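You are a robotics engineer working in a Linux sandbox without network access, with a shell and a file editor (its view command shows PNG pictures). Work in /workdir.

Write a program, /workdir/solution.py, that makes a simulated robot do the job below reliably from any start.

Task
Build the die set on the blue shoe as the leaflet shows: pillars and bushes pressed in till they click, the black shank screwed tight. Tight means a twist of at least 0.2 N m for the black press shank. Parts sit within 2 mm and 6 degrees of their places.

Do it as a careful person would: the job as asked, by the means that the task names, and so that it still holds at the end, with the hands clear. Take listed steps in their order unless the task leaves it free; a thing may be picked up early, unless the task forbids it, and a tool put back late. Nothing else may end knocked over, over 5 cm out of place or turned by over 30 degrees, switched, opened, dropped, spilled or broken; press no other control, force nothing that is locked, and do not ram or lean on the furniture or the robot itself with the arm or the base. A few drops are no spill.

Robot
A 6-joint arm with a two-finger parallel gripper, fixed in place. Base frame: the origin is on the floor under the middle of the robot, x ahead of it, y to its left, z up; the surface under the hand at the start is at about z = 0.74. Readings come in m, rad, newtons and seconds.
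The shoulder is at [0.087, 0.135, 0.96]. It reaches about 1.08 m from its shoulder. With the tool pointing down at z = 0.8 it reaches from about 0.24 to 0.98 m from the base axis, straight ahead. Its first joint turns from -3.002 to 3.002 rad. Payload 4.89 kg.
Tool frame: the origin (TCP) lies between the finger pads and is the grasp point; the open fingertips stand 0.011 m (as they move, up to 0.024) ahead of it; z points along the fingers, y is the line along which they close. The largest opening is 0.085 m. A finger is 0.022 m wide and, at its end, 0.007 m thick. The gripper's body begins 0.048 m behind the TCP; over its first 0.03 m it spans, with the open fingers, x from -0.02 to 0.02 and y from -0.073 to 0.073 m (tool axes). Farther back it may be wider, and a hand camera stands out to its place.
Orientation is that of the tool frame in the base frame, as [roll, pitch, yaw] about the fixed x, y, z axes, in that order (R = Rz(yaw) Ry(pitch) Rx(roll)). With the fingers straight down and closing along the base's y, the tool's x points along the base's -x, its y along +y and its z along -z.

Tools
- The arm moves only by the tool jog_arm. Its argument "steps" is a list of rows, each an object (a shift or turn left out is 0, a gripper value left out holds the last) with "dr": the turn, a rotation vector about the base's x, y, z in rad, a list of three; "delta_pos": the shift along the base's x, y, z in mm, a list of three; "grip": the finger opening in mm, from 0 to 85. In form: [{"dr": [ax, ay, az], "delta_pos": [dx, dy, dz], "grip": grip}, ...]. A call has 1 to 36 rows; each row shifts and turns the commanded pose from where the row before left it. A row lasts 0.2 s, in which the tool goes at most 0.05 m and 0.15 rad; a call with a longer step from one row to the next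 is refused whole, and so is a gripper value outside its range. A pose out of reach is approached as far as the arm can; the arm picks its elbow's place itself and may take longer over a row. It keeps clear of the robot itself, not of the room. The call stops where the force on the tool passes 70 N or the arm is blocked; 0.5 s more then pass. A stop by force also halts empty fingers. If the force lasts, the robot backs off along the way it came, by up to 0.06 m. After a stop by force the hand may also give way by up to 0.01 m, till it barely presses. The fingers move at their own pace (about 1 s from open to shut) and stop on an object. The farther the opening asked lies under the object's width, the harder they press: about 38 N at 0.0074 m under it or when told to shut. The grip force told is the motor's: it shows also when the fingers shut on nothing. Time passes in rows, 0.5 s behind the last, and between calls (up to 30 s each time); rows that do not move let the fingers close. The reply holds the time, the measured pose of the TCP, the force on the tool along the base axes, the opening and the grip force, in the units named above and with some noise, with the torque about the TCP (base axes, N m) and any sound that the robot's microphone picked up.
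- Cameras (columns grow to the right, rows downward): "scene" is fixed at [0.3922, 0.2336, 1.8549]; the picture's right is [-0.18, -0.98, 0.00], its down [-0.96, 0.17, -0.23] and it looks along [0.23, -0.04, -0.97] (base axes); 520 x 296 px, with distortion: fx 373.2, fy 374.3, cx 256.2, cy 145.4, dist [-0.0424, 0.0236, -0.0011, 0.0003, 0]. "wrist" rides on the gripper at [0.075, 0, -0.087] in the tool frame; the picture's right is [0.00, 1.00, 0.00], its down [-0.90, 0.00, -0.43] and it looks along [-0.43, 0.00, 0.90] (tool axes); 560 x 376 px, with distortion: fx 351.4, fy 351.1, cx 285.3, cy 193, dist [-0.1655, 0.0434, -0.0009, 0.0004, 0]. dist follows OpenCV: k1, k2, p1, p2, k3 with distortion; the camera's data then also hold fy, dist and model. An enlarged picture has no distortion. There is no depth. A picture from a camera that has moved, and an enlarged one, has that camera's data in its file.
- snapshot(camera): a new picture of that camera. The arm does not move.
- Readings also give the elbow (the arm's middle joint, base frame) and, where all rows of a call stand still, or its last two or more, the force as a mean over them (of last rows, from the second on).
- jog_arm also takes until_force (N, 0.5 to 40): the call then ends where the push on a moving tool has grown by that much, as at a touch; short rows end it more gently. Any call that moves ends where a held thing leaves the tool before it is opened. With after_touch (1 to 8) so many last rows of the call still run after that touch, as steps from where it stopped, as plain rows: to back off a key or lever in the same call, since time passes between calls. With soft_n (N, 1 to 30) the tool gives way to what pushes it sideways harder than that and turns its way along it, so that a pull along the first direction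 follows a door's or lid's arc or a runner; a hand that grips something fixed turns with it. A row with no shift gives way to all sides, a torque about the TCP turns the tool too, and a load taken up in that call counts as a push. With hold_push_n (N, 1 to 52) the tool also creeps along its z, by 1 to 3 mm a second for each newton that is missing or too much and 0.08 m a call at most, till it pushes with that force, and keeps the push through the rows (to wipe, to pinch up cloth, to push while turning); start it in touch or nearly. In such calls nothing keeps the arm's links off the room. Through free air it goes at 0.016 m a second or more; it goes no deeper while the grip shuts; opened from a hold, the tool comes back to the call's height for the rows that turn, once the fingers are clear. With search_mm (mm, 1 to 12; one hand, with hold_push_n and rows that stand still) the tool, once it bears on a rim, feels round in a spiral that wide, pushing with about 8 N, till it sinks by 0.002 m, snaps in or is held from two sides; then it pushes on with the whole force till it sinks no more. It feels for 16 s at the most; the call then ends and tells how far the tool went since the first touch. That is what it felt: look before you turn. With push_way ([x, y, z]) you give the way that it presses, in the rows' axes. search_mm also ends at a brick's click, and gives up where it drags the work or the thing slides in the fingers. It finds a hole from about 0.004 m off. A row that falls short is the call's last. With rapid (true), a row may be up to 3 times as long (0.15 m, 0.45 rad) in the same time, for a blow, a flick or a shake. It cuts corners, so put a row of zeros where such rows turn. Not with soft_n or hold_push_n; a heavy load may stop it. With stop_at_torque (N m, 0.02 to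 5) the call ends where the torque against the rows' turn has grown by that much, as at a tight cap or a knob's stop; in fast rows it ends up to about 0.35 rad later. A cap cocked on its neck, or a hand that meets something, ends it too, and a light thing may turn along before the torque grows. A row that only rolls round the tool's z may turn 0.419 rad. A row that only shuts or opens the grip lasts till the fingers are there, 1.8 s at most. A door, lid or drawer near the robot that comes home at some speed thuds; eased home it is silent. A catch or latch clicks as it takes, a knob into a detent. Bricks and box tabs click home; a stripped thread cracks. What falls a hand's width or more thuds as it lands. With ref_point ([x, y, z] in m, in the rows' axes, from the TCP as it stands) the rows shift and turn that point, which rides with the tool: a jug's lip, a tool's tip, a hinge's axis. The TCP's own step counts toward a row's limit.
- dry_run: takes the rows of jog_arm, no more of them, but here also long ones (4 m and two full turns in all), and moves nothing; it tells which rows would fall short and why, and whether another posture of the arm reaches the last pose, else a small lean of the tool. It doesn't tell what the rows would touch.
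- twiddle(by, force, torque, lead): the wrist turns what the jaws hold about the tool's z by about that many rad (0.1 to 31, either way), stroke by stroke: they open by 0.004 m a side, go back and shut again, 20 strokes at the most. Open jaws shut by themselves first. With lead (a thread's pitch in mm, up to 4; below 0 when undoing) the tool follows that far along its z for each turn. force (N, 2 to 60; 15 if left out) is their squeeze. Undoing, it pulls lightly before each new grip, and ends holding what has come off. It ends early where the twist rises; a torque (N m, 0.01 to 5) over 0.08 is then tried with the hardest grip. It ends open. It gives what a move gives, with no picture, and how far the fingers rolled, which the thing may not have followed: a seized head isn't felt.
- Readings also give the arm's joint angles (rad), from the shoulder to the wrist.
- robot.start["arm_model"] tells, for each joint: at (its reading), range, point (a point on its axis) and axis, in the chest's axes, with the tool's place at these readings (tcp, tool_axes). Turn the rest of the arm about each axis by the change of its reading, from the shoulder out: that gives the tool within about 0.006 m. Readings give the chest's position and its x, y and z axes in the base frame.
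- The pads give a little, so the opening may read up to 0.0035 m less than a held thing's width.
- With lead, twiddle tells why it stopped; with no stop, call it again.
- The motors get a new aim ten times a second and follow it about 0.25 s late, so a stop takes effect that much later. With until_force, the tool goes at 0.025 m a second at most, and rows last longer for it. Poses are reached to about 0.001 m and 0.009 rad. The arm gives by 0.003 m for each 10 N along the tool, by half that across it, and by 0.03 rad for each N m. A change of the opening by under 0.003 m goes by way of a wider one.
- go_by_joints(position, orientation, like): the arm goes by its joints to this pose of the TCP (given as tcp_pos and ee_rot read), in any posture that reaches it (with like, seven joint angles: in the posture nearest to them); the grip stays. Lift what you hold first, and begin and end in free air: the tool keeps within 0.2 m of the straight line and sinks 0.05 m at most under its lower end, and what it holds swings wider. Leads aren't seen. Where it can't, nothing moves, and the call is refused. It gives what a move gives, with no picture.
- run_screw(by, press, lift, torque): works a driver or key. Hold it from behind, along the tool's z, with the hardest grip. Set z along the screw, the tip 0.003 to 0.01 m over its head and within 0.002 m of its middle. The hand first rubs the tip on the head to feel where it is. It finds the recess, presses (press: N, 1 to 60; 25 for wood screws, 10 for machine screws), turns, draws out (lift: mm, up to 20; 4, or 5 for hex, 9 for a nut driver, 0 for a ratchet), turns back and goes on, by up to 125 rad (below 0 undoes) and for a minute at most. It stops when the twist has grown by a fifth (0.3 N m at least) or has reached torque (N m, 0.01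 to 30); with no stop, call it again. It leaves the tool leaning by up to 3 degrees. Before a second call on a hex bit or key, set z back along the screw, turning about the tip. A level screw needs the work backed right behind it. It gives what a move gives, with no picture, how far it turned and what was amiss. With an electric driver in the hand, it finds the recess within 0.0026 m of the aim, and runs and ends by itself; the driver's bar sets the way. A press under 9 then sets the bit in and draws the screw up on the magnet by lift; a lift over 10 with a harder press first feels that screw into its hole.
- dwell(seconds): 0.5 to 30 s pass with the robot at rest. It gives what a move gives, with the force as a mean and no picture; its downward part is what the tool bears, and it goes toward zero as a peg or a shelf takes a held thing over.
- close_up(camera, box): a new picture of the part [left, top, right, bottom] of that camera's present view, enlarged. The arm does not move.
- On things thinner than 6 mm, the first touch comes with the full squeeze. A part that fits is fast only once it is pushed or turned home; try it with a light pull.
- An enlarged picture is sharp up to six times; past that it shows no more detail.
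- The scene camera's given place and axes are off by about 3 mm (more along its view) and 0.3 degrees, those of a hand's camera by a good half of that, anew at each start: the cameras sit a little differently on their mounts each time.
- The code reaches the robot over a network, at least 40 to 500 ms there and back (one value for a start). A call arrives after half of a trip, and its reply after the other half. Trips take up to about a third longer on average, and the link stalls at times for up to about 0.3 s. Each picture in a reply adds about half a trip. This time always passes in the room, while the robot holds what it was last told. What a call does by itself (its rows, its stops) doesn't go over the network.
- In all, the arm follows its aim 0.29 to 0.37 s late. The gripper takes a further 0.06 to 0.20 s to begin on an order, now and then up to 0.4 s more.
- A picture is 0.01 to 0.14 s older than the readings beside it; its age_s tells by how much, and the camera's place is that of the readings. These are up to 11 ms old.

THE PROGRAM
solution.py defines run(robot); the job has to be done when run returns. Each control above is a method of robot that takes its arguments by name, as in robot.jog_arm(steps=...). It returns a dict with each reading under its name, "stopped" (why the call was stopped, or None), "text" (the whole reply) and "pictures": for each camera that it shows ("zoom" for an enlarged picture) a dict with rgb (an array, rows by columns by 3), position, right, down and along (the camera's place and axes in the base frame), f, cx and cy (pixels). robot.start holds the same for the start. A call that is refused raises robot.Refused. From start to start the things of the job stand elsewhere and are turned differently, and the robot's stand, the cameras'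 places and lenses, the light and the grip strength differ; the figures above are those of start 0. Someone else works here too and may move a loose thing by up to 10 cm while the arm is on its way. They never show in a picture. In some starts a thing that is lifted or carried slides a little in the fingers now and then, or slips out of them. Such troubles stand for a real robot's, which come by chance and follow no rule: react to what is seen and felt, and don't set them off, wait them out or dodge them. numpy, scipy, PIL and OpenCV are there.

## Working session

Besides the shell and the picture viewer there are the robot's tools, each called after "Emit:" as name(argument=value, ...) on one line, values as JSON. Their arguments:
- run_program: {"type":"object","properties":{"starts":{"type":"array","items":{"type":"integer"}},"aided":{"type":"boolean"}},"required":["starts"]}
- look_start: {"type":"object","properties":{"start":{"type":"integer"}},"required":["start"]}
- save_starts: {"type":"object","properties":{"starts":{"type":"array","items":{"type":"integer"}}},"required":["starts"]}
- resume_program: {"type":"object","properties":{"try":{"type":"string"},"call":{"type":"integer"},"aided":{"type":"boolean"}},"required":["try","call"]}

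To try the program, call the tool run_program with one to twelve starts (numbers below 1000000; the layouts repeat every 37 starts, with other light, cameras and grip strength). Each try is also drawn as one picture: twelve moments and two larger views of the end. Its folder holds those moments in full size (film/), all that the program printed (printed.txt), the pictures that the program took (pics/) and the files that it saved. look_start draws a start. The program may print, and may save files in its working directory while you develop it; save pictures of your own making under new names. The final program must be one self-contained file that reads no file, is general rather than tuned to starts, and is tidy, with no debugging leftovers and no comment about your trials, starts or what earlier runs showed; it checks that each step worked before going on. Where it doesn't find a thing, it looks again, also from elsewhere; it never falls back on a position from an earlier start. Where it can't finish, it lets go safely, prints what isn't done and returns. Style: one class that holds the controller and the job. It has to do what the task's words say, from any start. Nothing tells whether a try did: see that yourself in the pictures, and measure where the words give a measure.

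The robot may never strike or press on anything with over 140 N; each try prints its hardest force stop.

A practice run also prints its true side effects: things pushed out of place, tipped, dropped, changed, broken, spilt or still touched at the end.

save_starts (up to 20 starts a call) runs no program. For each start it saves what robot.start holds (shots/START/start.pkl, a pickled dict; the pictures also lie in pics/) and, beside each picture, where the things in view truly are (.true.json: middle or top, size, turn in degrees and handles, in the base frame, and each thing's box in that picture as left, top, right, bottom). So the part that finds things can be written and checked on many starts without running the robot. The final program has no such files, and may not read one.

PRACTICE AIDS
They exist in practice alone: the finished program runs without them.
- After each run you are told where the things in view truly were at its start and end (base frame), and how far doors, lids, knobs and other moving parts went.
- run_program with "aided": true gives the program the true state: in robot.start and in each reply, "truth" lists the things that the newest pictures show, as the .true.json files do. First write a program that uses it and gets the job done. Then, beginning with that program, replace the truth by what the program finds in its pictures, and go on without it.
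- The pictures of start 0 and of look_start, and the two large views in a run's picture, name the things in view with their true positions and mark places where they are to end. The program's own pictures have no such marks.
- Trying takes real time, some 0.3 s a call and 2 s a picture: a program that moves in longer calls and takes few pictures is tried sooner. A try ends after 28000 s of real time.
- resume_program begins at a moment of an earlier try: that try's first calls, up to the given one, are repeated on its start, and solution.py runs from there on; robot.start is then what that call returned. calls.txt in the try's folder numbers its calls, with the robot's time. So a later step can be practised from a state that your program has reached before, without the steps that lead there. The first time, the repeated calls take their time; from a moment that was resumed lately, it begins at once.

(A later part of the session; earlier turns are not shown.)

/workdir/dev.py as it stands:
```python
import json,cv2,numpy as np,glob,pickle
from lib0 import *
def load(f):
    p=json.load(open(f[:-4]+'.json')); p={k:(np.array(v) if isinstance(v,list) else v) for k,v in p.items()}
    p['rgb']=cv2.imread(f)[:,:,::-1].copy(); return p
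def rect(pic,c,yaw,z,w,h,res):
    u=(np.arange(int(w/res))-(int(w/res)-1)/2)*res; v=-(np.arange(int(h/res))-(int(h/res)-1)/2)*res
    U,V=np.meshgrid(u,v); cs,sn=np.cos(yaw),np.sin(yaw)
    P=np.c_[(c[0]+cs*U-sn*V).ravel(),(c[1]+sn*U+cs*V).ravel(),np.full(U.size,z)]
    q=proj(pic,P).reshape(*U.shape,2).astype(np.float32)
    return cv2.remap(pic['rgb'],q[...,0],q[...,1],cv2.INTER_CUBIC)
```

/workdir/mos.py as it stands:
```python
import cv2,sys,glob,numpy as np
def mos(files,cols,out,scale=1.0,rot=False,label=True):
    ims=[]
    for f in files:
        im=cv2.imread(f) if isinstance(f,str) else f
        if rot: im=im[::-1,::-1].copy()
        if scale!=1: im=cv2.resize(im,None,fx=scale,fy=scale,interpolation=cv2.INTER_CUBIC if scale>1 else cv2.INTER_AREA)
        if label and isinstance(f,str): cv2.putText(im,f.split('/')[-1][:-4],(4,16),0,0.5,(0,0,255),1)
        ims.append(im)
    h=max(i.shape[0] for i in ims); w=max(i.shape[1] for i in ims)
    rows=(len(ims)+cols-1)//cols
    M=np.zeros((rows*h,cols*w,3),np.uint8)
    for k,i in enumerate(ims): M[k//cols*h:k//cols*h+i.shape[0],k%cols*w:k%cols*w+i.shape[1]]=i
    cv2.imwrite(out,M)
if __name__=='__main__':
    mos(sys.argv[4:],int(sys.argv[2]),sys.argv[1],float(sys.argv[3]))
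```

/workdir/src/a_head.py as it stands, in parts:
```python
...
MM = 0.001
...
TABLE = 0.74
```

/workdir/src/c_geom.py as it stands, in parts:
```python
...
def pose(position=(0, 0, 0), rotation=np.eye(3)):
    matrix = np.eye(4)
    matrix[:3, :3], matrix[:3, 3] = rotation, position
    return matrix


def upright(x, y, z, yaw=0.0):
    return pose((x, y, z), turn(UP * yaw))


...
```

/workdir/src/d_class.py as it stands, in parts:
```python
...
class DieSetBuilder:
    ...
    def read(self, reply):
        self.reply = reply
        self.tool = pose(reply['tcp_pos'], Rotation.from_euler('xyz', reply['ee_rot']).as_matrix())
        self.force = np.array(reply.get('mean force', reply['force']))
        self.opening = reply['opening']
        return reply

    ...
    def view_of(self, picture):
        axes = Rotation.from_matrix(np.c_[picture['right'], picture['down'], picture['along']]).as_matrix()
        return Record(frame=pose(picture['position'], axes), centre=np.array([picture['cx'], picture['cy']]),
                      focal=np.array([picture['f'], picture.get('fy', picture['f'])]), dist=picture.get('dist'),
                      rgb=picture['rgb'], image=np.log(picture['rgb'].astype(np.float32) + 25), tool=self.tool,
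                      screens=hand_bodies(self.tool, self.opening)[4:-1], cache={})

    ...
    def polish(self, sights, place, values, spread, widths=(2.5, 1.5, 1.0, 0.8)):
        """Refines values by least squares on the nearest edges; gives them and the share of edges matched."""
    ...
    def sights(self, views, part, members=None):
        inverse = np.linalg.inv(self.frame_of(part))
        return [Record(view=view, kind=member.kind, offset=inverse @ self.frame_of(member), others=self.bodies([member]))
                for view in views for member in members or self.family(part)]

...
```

Emit:
run_program(starts=[0,2,3,5,6,10,12,13,14,15], aided=true)

```text
start 0: the program ran to its end; ended at 67 s after 40 calls; force stops 0; side effects: none; picture: runs/007_start0/film.png
truly, at the start (base frame, m): blue die shoe middle [0.595, 0.167, 0.751], turned -104.0 degrees; steel dowel middle [0.81, 0.384, 0.772], turned -66.0 degrees; steel dowel middle [0.828, 0.344, 0.772], turned -66.0 degrees; black die plate middle [0.756, 0.198, 0.747], turned 11.0 degrees; brass stripper plate middle [0.484, 0.395, 0.746], turned 42.0 degrees; aluminium top shoe middle [0.562, -0.197, 0.749], turned 115.0 degrees; round die insert middle [0.825, -0.078, 0.747], turned -104.0 degrees; green die spring middle [0.444, 0.497, 0.765], turned -54.0 degrees; headed punch middle [0.472, 0.042, 0.765], turned 124.0 degrees; round die insert middle [0.675, -0.21, 0.747], turned -166.0 degrees; green die spring middle [0.572, 0.561, 0.765], turned -50.0 degrees; headed punch middle [0.852, -0.153, 0.765], turned -177.0 degrees; guide pillar middle [0.773, 0.468, 0.806], turned -66.0 degrees; guide pillar middle [0.792, 0.426, 0.806], turned -66.0 degrees; bronze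 guide bush middle [0.575, 0.024, 0.753], turned 80.0 degrees; bronze guide bush middle [0.83, -0.296, 0.753], turned 168.0 degrees
truly, at the end (base frame, m): blue die shoe middle [0.595, 0.167, 0.751], turned -104.0 degrees; black die plate middle [0.756, 0.198, 0.747], turned 11.0 degrees; brass stripper plate middle [0.484, 0.395, 0.746], turned 42.0 degrees; aluminium top shoe middle [0.562, -0.197, 0.749], turned 115.0 degrees; round die insert middle [0.825, -0.078, 0.747], turned -104.0 degrees; green die spring middle [0.444, 0.497, 0.765], turned -54.0 degrees; headed punch middle [0.472, 0.042, 0.765], turned 124.0 degrees; round die insert middle [0.675, -0.21, 0.747], turned -166.0 degrees; green die spring middle [0.572, 0.561, 0.765], turned -50.0 degrees; headed punch middle [0.852, -0.153, 0.765], turned -177.0 degrees; guide pillar middle [0.773, 0.468, 0.806], turned -66.0 degrees; guide pillar middle [0.792, 0.426, 0.806], turned -66.0 degrees; bronze guide bush middle [0.575, 0.024, 0.753], turned 80.0 degrees; bronze guide bush middle [0.83, -0.296, 0.753], turned 168.0 degrees; short beech block middle [0.717, -0.045, 0.754], turned -90.0 degrees; drilled beech block middle [0.801, 0.406, 0.754], turned -66.0 degrees

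start 2: the program ran to its end; ended at 54 s after 40 calls; force stops 0; side effects: none; picture: runs/007_start2/film.png
truly, at the start (base frame, m): blue die shoe middle [0.653, -0.056, 0.751], turned -9.0 degrees; black die plate middle [0.945, 0.04, 0.747], turned -134.0 degrees; brass stripper plate middle [1.009, 0.317, 0.746], turned 40.0 degrees; aluminium top shoe middle [0.674, -0.27, 0.749], turned -130.0 degrees; round die insert middle [0.922, -0.436, 0.747], turned -48.0 degrees; green die spring middle [0.718, 0.41, 0.765], turned 123.0 degrees; headed punch middle [0.934, -0.341, 0.765], turned -94.0 degrees; round die insert middle [0.661, -0.162, 0.747], turned 160.0 degrees; green die spring middle [0.62, 0.305, 0.765], turned 163.0 degrees; headed punch middle [0.799, -0.018, 0.765], turned 167.0 degrees; guide pillar middle [0.815, 0.23, 0.806], turned -106.0 degrees; guide pillar middle [0.802, 0.185, 0.806], turned -106.0 degrees; bronze guide bush middle [0.661, -0.393, 0.753], turned 173.0 degrees; bronze guide bush middle [0.812, -0.503, 0.753], turned -173.0 degrees; black press shank middle [0.766, -0.089, 0.766], turned 156.0 degrees
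truly, at the end (base frame, m): blue die shoe middle [0.653, -0.056, 0.751], turned -9.0 degrees; steel dowel middle [0.778, 0.099, 0.772], turned -106.0 degrees; black die plate middle [0.945, 0.04, 0.747], turned -134.0 degrees; brass stripper plate middle [1.009, 0.317, 0.746], turned 40.0 degrees; aluminium top shoe middle [0.674, -0.27, 0.749], turned -130.0 degrees; round die insert middle [0.922, -0.436, 0.747], turned -48.0 degrees; green die spring middle [0.718, 0.41, 0.765], turned 123.0 degrees; headed punch middle [0.934, -0.341, 0.765], turned -94.0 degrees; round die insert middle [0.661, -0.162, 0.747], turned 160.0 degrees; green die spring middle [0.62, 0.305, 0.765], turned 163.0 degrees; headed punch middle [0.799, -0.018, 0.765], turned 167.0 degrees; bronze guide bush middle [0.661, -0.393, 0.753], turned 173.0 degrees; bronze guide bush middle [0.812, -0.503, 0.753], turned -173.0 degrees; black press shank middle [0.766, -0.089, 0.766], turned 156.0 degrees; drilled beech block middle [0.796, 0.164, 0.754], turned -106.0 degrees; short beech block middle [0.867, -0.295, 0.754], turned -90.0 degrees

start 3: the program ran to its end; ended at 49 s after 40 calls; force stops 0; side effects: none; picture: runs/007_start3/film.png
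truly, at the start (base frame, m): blue die shoe middle [0.665, 0.127, 0.751], turned 179.0 degrees; steel dowel middle [0.907, 0.176, 0.772], turned -96.0 degrees; steel dowel middle [0.903, 0.132, 0.772], turned -96.0 degrees; black die plate middle [0.829, 0.503, 0.747], turned -97.0 degrees; brass stripper plate middle [0.716, 0.513, 0.746], turned -96.0 degrees; aluminium top shoe middle [0.659, 0.01, 0.749], turned 166.0 degrees; round die insert middle [0.779, -0.29, 0.747], turned -4.0 degrees; green die spring middle [0.653, 0.28, 0.765], turned 43.0 degrees; headed punch middle [0.734, 0.221, 0.765], turned 56.0 degrees; round die insert middle [0.592, -0.079, 0.747], turned -138.0 degrees; green die spring middle [0.564, 0.336, 0.765], turned -60.0 degrees; headed punch middle [0.781, 0.03, 0.765], turned 84.0 degrees; guide pillar middle [0.916, 0.268, 0.806], turned -96.0 degrees; guide pillar middle [0.912, 0.222, 0.806], turned -96.0 degrees; bronze guide bush middle [0.874, -0.004, 0.753], turned 37.0 degrees; bronze guide bush middle [0.975, -0.099, 0.753], turned -75.0 degrees
truly, at the end (base frame, m): blue die shoe middle [0.665, 0.127, 0.751], turned 179.0 degrees; black die plate middle [0.829, 0.503, 0.747], turned -97.0 degrees; aluminium top shoe middle [0.659, 0.01, 0.749], turned 166.0 degrees; round die insert middle [0.779, -0.29, 0.747], turned -4.0 degrees; green die spring middle [0.653, 0.28, 0.765], turned 43.0 degrees; headed punch middle [0.734, 0.221, 0.765], turned 56.0 degrees; round die insert middle [0.592, -0.079, 0.747], turned -138.0 degrees; green die spring middle [0.564, 0.336, 0.765], turned -60.0 degrees; headed punch middle [0.781, 0.03, 0.765], turned 84.0 degrees; guide pillar middle [0.916, 0.268, 0.806], turned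 -96.0 degrees; guide pillar middle [0.912, 0.222, 0.806], turned -96.0 degrees; bronze guide bush middle [0.874, -0.004, 0.753], turned 37.0 degrees; bronze guide bush middle [0.975, -0.099, 0.753], turned -75.0 degrees; black press shank middle [0.847, -0.106, 0.758], turned 85.0 degrees; drilled beech block middle [0.909, 0.2, 0.754], turned -96.0 degrees; short beech block middle [0.743, -0.146, 0.754], turned -106.0 degrees

start 5: the program ran to its end; ended at 55 s after 40 calls; force stops 0; side effects: none; picture: runs/007_start5/film.png
truly, at the start (base frame, m): blue die shoe middle [0.647, -0.066, 0.751], turned 23.0 degrees; steel dowel middle [0.877, 0.12, 0.772], turned -77.0 degrees; steel dowel middle [0.887, 0.078, 0.772], turned -77.0 degrees; black die plate middle [0.858, -0.048, 0.747], turned 65.0 degrees; brass stripper plate middle [0.649, 0.293, 0.746], turned 123.0 degrees; aluminium top shoe middle [0.675, -0.274, 0.749], turned -88.0 degrees; round die insert middle [0.793, -0.17, 0.747], turned 109.0 degrees; green die spring middle [0.858, 0.286, 0.765], turned -86.0 degrees; headed punch middle [0.679, -0.404, 0.765], turned -33.0 degrees; round die insert middle [0.632, -0.414, 0.747], turned -173.0 degrees; green die spring middle [0.737, 0.192, 0.765], turned 141.0 degrees; headed punch middle [0.494, -0.222, 0.765], turned 17.0 degrees; guide pillar middle [0.856, 0.21, 0.806], turned -77.0 degrees; guide pillar middle [0.866, 0.165, 0.806], turned -77.0 degrees; bronze guide bush middle [0.907, -0.325, 0.753], turned -147.0 degrees; bronze guide bush middle [0.556, -0.399, 0.753], turned 149.0 degrees
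truly, at the end (base frame, m): blue die shoe middle [0.647, -0.066, 0.751], turned 23.0 degrees; black die plate middle [0.858, -0.048, 0.747], turned 65.0 degrees; aluminium top shoe middle [0.675, -0.274, 0.749], turned -88.0 degrees; headed punch middle [0.679, -0.404, 0.765], turned -33.0 degrees; round die insert middle [0.632, -0.414, 0.747], turned -173.0 degrees; green die spring middle [0.737, 0.192, 0.765], turned 141.0 degrees; headed punch middle [0.494, -0.222, 0.765], turned 17.0 degrees; bronze guide bush middle [0.907, -0.325, 0.753], turned -147.0 degrees; bronze guide bush middle [0.556, -0.399, 0.753], turned 149.0 degrees; black press shank middle [0.697, -0.201, 0.784], turned 57.0 degrees; short beech block middle [0.767, -0.295, 0.754], turned -90.0 degrees; drilled beech block middle [0.872, 0.144, 0.754], turned -77.0 degrees; leaflet middle [1.064, -0.175, 0.873], turned -86.0 degrees

start 6: the program ran to its end; ended at 58 s after 40 calls; force stops 0; side effects: none; picture: runs/007_start6/film.png
truly, at the start (base frame, m): blue die shoe middle [0.582, 0.063, 0.751], turned -21.0 degrees; steel dowel middle [0.846, 0.093, 0.772], turned -74.0 degrees; black die plate middle [0.69, 0.251, 0.747], turned 97.0 degrees; brass stripper plate middle [0.661, -0.227, 0.746], turned 80.0 degrees; aluminium top shoe middle [0.793, -0.442, 0.749], turned -176.0 degrees; round die insert middle [0.539, -0.51, 0.747], turned 157.0 degrees; green die spring middle [0.779, 0.364, 0.765], turned 22.0 degrees; headed punch middle [0.797, -0.176, 0.765], turned -155.0 degrees; round die insert middle [0.663, -0.14, 0.747], turned -70.0 degrees; green die spring middle [0.721, 0.402, 0.765], turned 77.0 degrees; headed punch middle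 [0.58, -0.329, 0.765], turned -78.0 degrees; guide pillar middle [0.809, 0.224, 0.806], turned -74.0 degrees; guide pillar middle [0.821, 0.18, 0.806], turned -74.0 degrees; bronze guide bush middle [0.788, -0.527, 0.753], turned -133.0 degrees; bronze guide bush middle [0.515, -0.255, 0.753], turned -178.0 degrees; black press shank middle [0.738, -0.076, 0.766], turned 79.0 degrees
truly, at the end (base frame, m): blue die shoe middle [0.582, 0.063, 0.751], turned -21.0 degrees; black die plate middle [0.69, 0.251, 0.747], turned 97.0 degrees; brass stripper plate middle [0.661, -0.227, 0.746], turned 80.0 degrees; aluminium top shoe middle [0.793, -0.442, 0.749], turned -176.0 degrees; round die insert middle [0.539, -0.51, 0.747], turned 157.0 degrees; green die spring middle [0.779, 0.364, 0.765], turned 22.0 degrees; headed punch middle [0.797, -0.176, 0.765], turned -155.0 degrees; round die insert middle [0.663, -0.14, 0.747], turned -70.0 degrees; green die spring middle [0.721, 0.402, 0.765], turned 77.0 degrees; headed punch middle [0.58, -0.329, 0.765], turned -78.0 degrees; guide pillar middle [0.809, 0.224, 0.806], turned -74.0 degrees; guide pillar middle [0.821, 0.18, 0.806], turned -74.0 degrees; bronze guide bush middle [0.788, -0.527, 0.753], turned -133.0 degrees; bronze guide bush middle [0.515, -0.255, 0.753], turned -178.0 degrees; black press shank middle [0.738, -0.076, 0.766], turned 79.0 degrees; drilled beech block middle [0.827, 0.158, 0.754], turned -74.0 degrees

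start 10: the program ran to its end; ended at 64 s after 40 calls; force stops 0; side effects: none; picture: runs/007_start10/film.png
truly, at the start (base frame, m): blue die shoe middle [0.659, 0.036, 0.751], turned 112.0 degrees; steel dowel middle [0.845, 0.21, 0.772], turned -122.0 degrees; steel dowel middle [0.821, 0.173, 0.772], turned -122.0 degrees; black die plate middle [0.683, 0.47, 0.747], turned -20.0 degrees; brass stripper plate middle [0.55, 0.253, 0.746], turned 100.0 degrees; aluminium top shoe middle [0.667, -0.179, 0.749], turned -14.0 degrees; round die insert middle [0.614, -0.274, 0.747], turned -29.0 degrees; green die spring middle [0.707, 0.35, 0.765], turned -47.0 degrees; headed punch middle [0.93, 0.031, 0.765], turned 1.0 degrees; round die insert middle [0.764, -0.37, 0.747], turned -115.0 degrees; green die spring middle [0.689, 0.286, 0.765], turned -97.0 degrees; headed punch middle [0.812, -0.545, 0.765], turned -25.0 degrees; guide pillar middle [0.894, 0.288, 0.806], turned -122.0 degrees; guide pillar middle [0.869, 0.249, 0.806], turned -122.0 degrees; bronze guide bush middle [0.759, -0.513, 0.753], turned -99.0 degrees; bronze guide bush middle [0.952, -0.225, 0.753], turned 5.0 degrees
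truly, at the end (base frame, m): blue die shoe middle [0.659, 0.036, 0.751], turned 112.0 degrees; steel dowel middle [0.821, 0.173, 0.772], turned -122.0 degrees; black die plate middle [0.683, 0.47, 0.747], turned -20.0 degrees; brass stripper plate middle [0.55, 0.253, 0.746], turned 100.0 degrees; aluminium top shoe middle [0.667, -0.179, 0.749], turned -14.0 degrees; round die insert middle [0.614, -0.274, 0.747], turned -29.0 degrees; green die spring middle [0.707, 0.35, 0.765], turned -47.0 degrees; headed punch middle [0.93, 0.031, 0.765], turned 1.0 degrees; round die insert middle [0.764, -0.37, 0.747], turned -115.0 degrees; green die spring middle [0.689, 0.286, 0.765], turned -97.0 degrees; headed punch middle [0.812, -0.545, 0.765], turned -25.0 degrees; guide pillar middle [0.869, 0.249, 0.806], turned -122.0 degrees; bronze guide bush middle [0.759, -0.513, 0.753], turned -99.0 degrees; bronze guide bush middle [0.952, -0.225, 0.753], turned 5.0 degrees; black press shank middle [0.836, -0.013, 0.766], turned 75.0 degrees; drilled beech block middle [0.858, 0.23, 0.754], turned -122.0 degrees

start 12: the program ran to its end; ended at 51 s after 40 calls; force stops 0; side effects: none; picture: runs/007_start12/film.png
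truly, at the start (base frame, m): blue die shoe middle [0.832, -0.054, 0.751], turned 26.0 degrees; steel dowel middle [0.929, 0.145, 0.772], turned -81.0 degrees; steel dowel middle [0.936, 0.101, 0.772], turned -81.0 degrees; black die plate middle [0.588, 0.065, 0.747], turned -173.0 degrees; brass stripper plate middle [0.695, 0.396, 0.746], turned -141.0 degrees; aluminium top shoe middle [0.617, -0.232, 0.749], turned -133.0 degrees; round die insert middle [0.891, -0.188, 0.747], turned -175.0 degrees; green die spring middle [0.738, 0.064, 0.765], turned 123.0 degrees; headed punch middle [0.96, -0.458, 0.765], turned 14.0 degrees; round die insert middle [0.885, -0.545, 0.747], turned 160.0 degrees; green die spring middle [0.64, 0.284, 0.765], turned 104.0 degrees; headed punch middle [0.937, -0.166, 0.765], turned 86.0 degrees; guide pillar middle [0.915, 0.236, 0.806], turned -81.0 degrees; guide pillar middle [0.922, 0.19, 0.806], turned -81.0 degrees; bronze guide bush middle [0.69, -0.054, 0.753], turned -51.0 degrees; bronze guide bush middle [0.814, -0.506, 0.753], turned -84.0 degrees
truly, at the end (base frame, m): blue die shoe middle [0.832, -0.054, 0.751], turned 26.0 degrees; steel dowel middle [0.929, 0.145, 0.772], turned -81.0 degrees; steel dowel middle [0.936, 0.101, 0.772], turned -81.0 degrees; black die plate middle [0.588, 0.065, 0.747], turned -173.0 degrees; brass stripper plate middle [0.695, 0.396, 0.746], turned -141.0 degrees; aluminium top shoe middle [0.617, -0.232, 0.749], turned -133.0 degrees; round die insert middle [0.891, -0.188, 0.747], turned -175.0 degrees; green die spring middle [0.738, 0.064, 0.765], turned 123.0 degrees; headed punch middle [0.96, -0.458, 0.765], turned 14.0 degrees; round die insert middle [0.885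, -0.545, 0.747], turned 160.0 degrees; green die spring middle [0.64, 0.284, 0.765], turned 104.0 degrees; headed punch middle [0.937, -0.166, 0.765], turned 86.0 degrees; guide pillar middle [0.915, 0.236, 0.806], turned -81.0 degrees; guide pillar middle [0.922, 0.19, 0.806], turned -81.0 degrees; bronze guide bush middle [0.69, -0.054, 0.753], turned -51.0 degrees; bronze guide bush middle [0.814, -0.506, 0.753], turned -84.0 degrees

start 13: the program ran to its end; ended at 60 s after 40 calls; force stops 0; side effects: none; picture: runs/007_start13/film.png
truly, at the start (base frame, m): blue die shoe middle [0.697, 0.007, 0.751], turned 42.0 degrees; steel dowel middle [0.693, 0.204, 0.772], turned -87.0 degrees; steel dowel middle [0.696, 0.16, 0.772], turned -87.0 degrees; black die plate middle [0.814, 0.212, 0.747], turned 34.0 degrees; brass stripper plate middle [0.575, 0.347, 0.746], turned -111.0 degrees; aluminium top shoe middle [0.57, -0.314, 0.749], turned -161.0 degrees; round die insert middle [0.815, -0.278, 0.747], turned 28.0 degrees; headed punch middle [0.742, -0.412, 0.765], turned 10.0 degrees; round die insert middle [0.862, -0.257, 0.747], turned -137.0 degrees; green die spring middle [0.439, 0.211, 0.765], turned -174.0 degrees; headed punch middle [0.688, -0.401, 0.765], turned -7.0 degrees; guide pillar middle [0.689, 0.296, 0.806], turned -87.0 degrees; guide pillar middle [0.691, 0.25, 0.806], turned -87.0 degrees; bronze guide bush middle [0.821, -0.207, 0.753], turned -141.0 degrees; bronze guide bush middle [0.486, -0.149, 0.753], turned -132.0 degrees; black press shank middle [0.588, -0.328, 0.784], turned -110.0 degrees
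truly, at the end (base frame, m): blue die shoe middle [0.697, 0.007, 0.751], turned 42.0 degrees; black die plate middle [0.814, 0.212, 0.747], turned 34.0 degrees; brass stripper plate middle [0.575, 0.347, 0.746], turned -111.0 degrees; aluminium top shoe middle [0.57, -0.314, 0.749], turned -161.0 degrees; round die insert middle [0.815, -0.278, 0.747], turned 28.0 degrees; headed punch middle [0.742, -0.412, 0.765], turned 10.0 degrees; round die insert middle [0.862, -0.257, 0.747], turned -137.0 degrees; green die spring middle [0.439, 0.211, 0.765], turned -174.0 degrees; headed punch middle [0.688, -0.401, 0.765], turned -7.0 degrees; guide pillar middle [0.689, 0.296, 0.806], turned -87.0 degrees; guide pillar middle [0.691, 0.25, 0.806], turned -87.0 degrees; bronze guide bush middle [0.821, -0.207, 0.753], turned -141.0 degrees; bronze guide bush middle [0.486, -0.149, 0.753], turned -132.0 degrees; black press shank middle [0.588, -0.328, 0.784], turned -110.0 degrees; short beech block middle [0.717, -0.195, 0.754], turned -90.0 degrees; drilled beech block middle [0.692, 0.228, 0.754], turned -87.0 degrees

start 14: the program ran to its end; ended at 65 s after 40 calls; force stops 0; side effects: none; picture: runs/007_start14/film.png
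truly, at the start (base frame, m): blue die shoe middle [0.683, -0.081, 0.751], turned 163.0 degrees; black die plate middle [0.894, -0.175, 0.747], turned -126.0 degrees; brass stripper plate middle [0.991, 0.132, 0.746], turned 4.0 degrees; aluminium top shoe middle [0.62, -0.322, 0.749], turned -76.0 degrees; round die insert middle [0.813, -0.23, 0.747], turned 31.0 degrees; green die spring middle [0.741, 0.356, 0.765], turned -122.0 degrees; headed punch middle [0.836, -0.084, 0.765], turned -70.0 degrees; round die insert middle [0.845, -0.513, 0.747], turned -128.0 degrees; green die spring middle [0.916, 0.278, 0.765], turned -138.0 degrees; headed punch middle [0.695, -0.278, 0.765], turned -122.0 degrees; guide pillar middle [0.854, 0.19, 0.806], turned -94.0 degrees; guide pillar middle [0.85, 0.144, 0.806], turned -94.0 degrees; bronze guide bush middle [0.781, -0.375, 0.753], turned -44.0 degrees; bronze guide bush middle [0.744, -0.495, 0.753], turned -42.0 degrees; black press shank middle [0.836, -0.619, 0.766], turned -40.0 degrees
truly, at the end (base frame, m): blue die shoe middle [0.683, -0.081, 0.751], turned 163.0 degrees; black die plate middle [0.894, -0.175, 0.747], turned -126.0 degrees; brass stripper plate middle [0.991, 0.132, 0.746], turned 4.0 degrees; aluminium top shoe middle [0.62, -0.322, 0.749], turned -76.0 degrees; green die spring middle [0.741, 0.356, 0.765], turned -122.0 degrees; headed punch middle [0.836, -0.084, 0.765], turned -70.0 degrees; round die insert middle [0.845, -0.513, 0.747], turned -128.0 degrees; headed punch middle [0.695, -0.278, 0.765], turned -122.0 degrees; bronze guide bush middle [0.781, -0.375, 0.753], turned -44.0 degrees; bronze guide bush middle [0.744, -0.495, 0.753], turned -42.0 degrees; black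 press shank middle [0.836, -0.619, 0.766], turned -40.0 degrees; drilled beech block middle [0.849, 0.122, 0.754], turned -94.0 degrees; short beech block middle [0.867, -0.345, 0.754], turned -90.0 degrees; leaflet middle [1.128, -0.184, 0.873], turned -83.0 degrees

start 15: the program ran to its end; ended at 61 s after 40 calls; force stops 0; side effects: none; picture: runs/007_start15/film.png
truly, at the start (base frame, m): blue die shoe middle [0.661, -0.033, 0.751], turned -7.0 degrees; steel dowel middle [0.742, 0.132, 0.772], turned -107.0 degrees; black die plate middle [0.658, 0.335, 0.747], turned -80.0 degrees; brass stripper plate middle [0.967, 0.315, 0.746], turned 4.0 degrees; aluminium top shoe middle [0.731, -0.246, 0.749], turned -92.0 degrees; round die insert middle [0.663, -0.352, 0.747], turned 150.0 degrees; green die spring middle [0.869, 0.128, 0.765], turned -9.0 degrees; headed punch middle [0.583, -0.36, 0.765], turned 115.0 degrees; round die insert middle [0.826, -0.481, 0.747], turned 21.0 degrees; green die spring middle [0.856, 0.195, 0.765], turned 166.0 degrees; headed punch middle [0.842, -0.126, 0.765], turned 170.0 degrees; guide pillar middle [0.755, 0.176, 0.806], turned -107.0 degrees; bronze guide bush middle [0.919, -0.574, 0.753], turned -92.0 degrees; bronze guide bush middle [0.75, -0.543, 0.753], turned -151.0 degrees; black press shank middle [0.632, -0.445, 0.766], turned -46.0 degrees
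truly, at the end (base frame, m): blue die shoe middle [0.661, -0.033, 0.751], turned -7.0 degrees; steel dowel middle [0.742, 0.132, 0.772], turned -107.0 degrees; steel dowel middle [0.73, 0.09, 0.772], turned -107.0 degrees; black die plate middle [0.658, 0.335, 0.747], turned -80.0 degrees; brass stripper plate middle [0.967, 0.315, 0.746], turned 4.0 degrees; aluminium top shoe middle [0.731, -0.246, 0.749], turned -92.0 degrees; round die insert middle [0.663, -0.352, 0.747], turned 150.0 degrees; green die spring middle [0.869, 0.128, 0.765], turned -9.0 degrees; headed punch middle [0.583, -0.36, 0.765], turned 115.0 degrees; round die insert middle [0.826, -0.481, 0.747], turned 21.0 degrees; green die spring middle [0.856, 0.195, 0.765], turned 166.0 degrees; headed punch middle [0.842, -0.126, 0.765], turned 170.0 degrees; guide pillar middle [0.755, 0.176, 0.806], turned -107.0 degrees; bronze guide bush middle [0.919, -0.574, 0.753], turned -92.0 degrees; bronze guide bush middle [0.75, -0.543, 0.753], turned -151.0 degrees; black press shank middle [0.632, -0.445, 0.766], turned -46.0 degrees
```

```bash
cd /workdir; ls -ld --time-style=full-iso runs/*/data.json
```

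```text
-rw-r--r-- 1 agent agent 8049 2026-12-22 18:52:46.902115884 +0000 runs/007_start0/data.json
-rw-r--r-- 1 agent agent 8214 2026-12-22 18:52:46.260268142 +0000 runs/007_start10/data.json
-rw-r--r-- 1 agent agent 7888 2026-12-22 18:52:38.096121959 +0000 runs/007_start12/data.json
-rw-r--r-- 1 agent agent 8234 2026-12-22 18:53:00.348199183 +0000 runs/007_start13/data.json
-rw-r--r-- 1 agent agent 8045 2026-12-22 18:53:01.524235453 +0000 runs/007_start14/data.json
-rw-r--r-- 1 agent agent 8329 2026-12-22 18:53:15.378587247 +0000 runs/007_start15/data.json
-rw-r--r-- 1 agent agent 7789 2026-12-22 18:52:40.768003300 +0000 runs/007_start2/data.json
-rw-r--r-- 1 agent agent 7757 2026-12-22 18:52:56.487908843 +0000 runs/007_start3/data.json
-rw-r--r-- 1 agent agent 8206 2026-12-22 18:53:14.914625414 +0000 runs/007_start5/data.json
-rw-r--r-- 1 agent agent 7915 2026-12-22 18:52:59.792178956 +0000 runs/007_start6/data.json
```

```bash
cd /workdir; cat > off.py <<'E'
import json,glob,pickle,sys,time
from dev import load
from mos import mos
def build(*names):
    src=''.join(open(f'/workdir/src/{n}.py').read() for n in names)
    g={}; exec(compile(src,'sol','exec'),g); return g
class Fake:
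    def __init__(s,i): s.start=pickle.load(open(f'/workdir/shots/{i%37}/start.pkl','rb'))
NAMES={'blue die shoe': 'shoe', 'steel dowel': 'dowel', 'black die plate': 'die', 'brass stripper plate': 'stripper', 'aluminium top shoe': 'top', 'round die insert': 'insert', 'green die spring': 'spring', 'headed punch': 'punch', 'guide pillar': 'pillar', 'bronze guide bush': 'bush','black press shank':'shank','short beech block':'block','drilled beech block':'rack'}
E
cat > t4.py <<'E'
from off import *
globals().update(build('a_head','b_models','c_geom','d_class','y_debug'))
DieSetBuilder.note=lambda *a,**k:None
seen={}
for i in [0,2,3,5,6,10,12,13,14,15]:
    d=f'runs/007_start{i}/'; D=json.load(open(d+'data.json'))
    for t in D['truth']:
        if t['name'] not in list(NAMES)[:10]: seen.setdefault(t['name'],[]).append((i,t['centre'],t['size'],t['yaw'],t['tilt']))
    b=DieSetBuilder(Fake(i)); views=[]
    for f,T in zip(sorted(glob.glob(d+'pics/*zoom.png')),D['tools'][14:]):
        b.tool=np.array(T); views.append(b.view_of(load(f)))
    t=[t for t in D['truth'] if t['name']=='blue die shoe'][0]
    shoe=Record(kind='shoe',frame=upright(*t['centre'][:2],TABLE,np.radians(t['yaw'])),carrier=None); b.parts=[shoe]
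    start=shoe.frame
    def place(values, sight):
        b.mount = values[:6].copy()
        return pose(values[6:9]) @ start @ upright(0, 0, 0, values[9])
    for zs in (3e-3,1e-6):
        v,m=b.polish(b.sights(views,shoe),place,np.zeros(10),[3*MM]*3+[.005]*3+[3*MM]*2+[zs,.02],(12,10,8,6,4,3,2,1.5,1,.8,.8))
        fr=place(v,None); res=[]
        for w in views:
            u,_=b.polish(b.sights([w],shoe),lambda x,s:pose((x[0],x[1],0))@fr,np.zeros(2),[MM]*2); res+=list(u)
        print(i,np.round(v/MM,1),'%.2f'%m,'res %.2f'%(np.abs(res).max()/MM))
for k,v in seen.items(): print(k,len(v),v[:2] if 'shank' not in k else [x for x in v if x[0]==3])
E
python3 t4.py; F=(runs/007_start3/pics/*wrist.png); python3 mos.py v/a.png 4 0.8 ${F[@]:3:12}
```

```text
0 [ 1.1  1.2  3.  -5.9 -1.  -1.6  0.1  0.2  0.2  2. ] 0.87 res 0.36
0 [ 1.1  1.2  3.2 -5.3 -0.9 -1.5  0.1  0.2  0.   1.8] 0.87 res 0.36
2 [ 0.6 -0.2 -1.5 -0.1  1.8  3.7  0.2 -0.3  1.2 -6.2] 0.87 res 0.42
2 [ 0.6 -0.2 -0.5  2.1  2.   2.9  0.2 -0.3  0.  -5.5] 0.86 res 0.44
3 [ 0.7 -1.1  1.6 -4.3 -2.2  3.  -0.3 -1.   0.3 -7.9] 0.79 res 0.25
3 [ 0.8 -1.   1.8 -3.7 -2.3  3.1 -0.3 -1.   0.  -8.1] 0.79 res 0.25
5 [ 2.5  0.1  0.5  1.  -1.2  3.3  0.1  0.3  0.3 -7.1] 0.85 res 0.15
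5 [ 2.4  0.2  0.7  1.8 -0.9  3.5  0.1  0.3  0.  -7.1] 0.85 res 0.18
6 [-0.   2.1 -1.5  1.1 -5.   3.5  0.3  0.5  0.7  1.9] 0.80 res 0.10
6 [ 0.1  2.2 -1.   3.  -5.4  3.   0.3  0.5  0.   2.1] 0.80 res 0.25
10 [-1.1  1.3 -1.5 -2.1  0.7 -2.6  0.2  0.9 -0.1 -6.3] 0.84 res 0.12
10 [-1.1  1.3 -1.6 -2.5  0.7 -2.5  0.2  0.9 -0.  -6.5] 0.84 res 0.15
12 [-1.1 -0.6 -2.   0.9  4.5 -1.1  0.6  0.2  0.6  0.4] 0.86 res 0.28
12 [-1.2 -0.5 -1.5  2.6  5.  -1.   0.6  0.2  0.   0.5] 0.85 res 0.26
13 [-0.6 -0.3  3.4 -2.9 -1.8  1.1  0.2  0.1 -0.3  6. ] 0.86 res 0.19
13 [-0.6 -0.4  3.2 -3.8 -2.1  1.1  0.2  0.  -0.   5.8] 0.86 res 0.17
14 [-0.4  0.3  2.5 -0.3 -0.1 -2.3  0.9  0.4  1.   3.6] 0.85 res 0.24
14 [-0.3  0.3  3.3  1.8 -0.5 -2.1  0.9  0.4  0.   3.2] 0.84 res 0.28
15 [  2.2  -1.3  -2.6  -1.3  -2.3   3.8  -0.5   0.3   0.1 -10.3] 0.84 res 0.27
15 [  2.2  -1.3  -2.5  -1.1  -2.3   3.6  -0.5   0.3   0.  -10. ] 0.84 res 0.26
black press shank 10 [(3, [0.847, -0.106, 0.758], [0.044, 0.044, 0.053], 85.0, 104)]
short beech block 10 [(0, [0.717, -0.045, 0.754], [0.16, 0.06, 0.028], -90.0, 0), (2, [0.867, -0.295, 0.754], [0.16, 0.06, 0.028], -90.0, 0)]
inner ring 10 [(0, [0.627, -0.385, 0.756], [0.037, 0.037, 0.033], -90.0, 0), (2, [0.777, -0.635, 0.756], [0.037, 0.037, 0.033], -90.0, 0)]
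outer ring 5 [(0, [0.647, -0.485, 0.754], [0.079, 0.079, 0.028], -90.0, 0), (5, [0.697, -0.735, 0.754], [0.079, 0.079, 0.028], -90.0, 0)]
brass cage 5 [(0, [0.717, -0.4, 0.752], [0.057, 0.057, 0.024], -90.0, 0), (5, [0.767, -0.65, 0.752], [0.057, 0.057, 0.024], -90.0, 0)]
drilled beech block 6 [(5, [0.872, 0.144, 0.754], [0.19, 0.06, 0.028], -77.0, 0), (6, [0.827, 0.158, 0.754], [0.19, 0.06, 0.028], -74.0, 0)]
leaflet 3 [(10, [1.115, -0.149, 0.873], [0.42, 0.193, 0.265], -95.0, 0), (13, [1.007, 0.129, 0.873], [0.42, 0.193, 0.265], -83.0, 0)]
```

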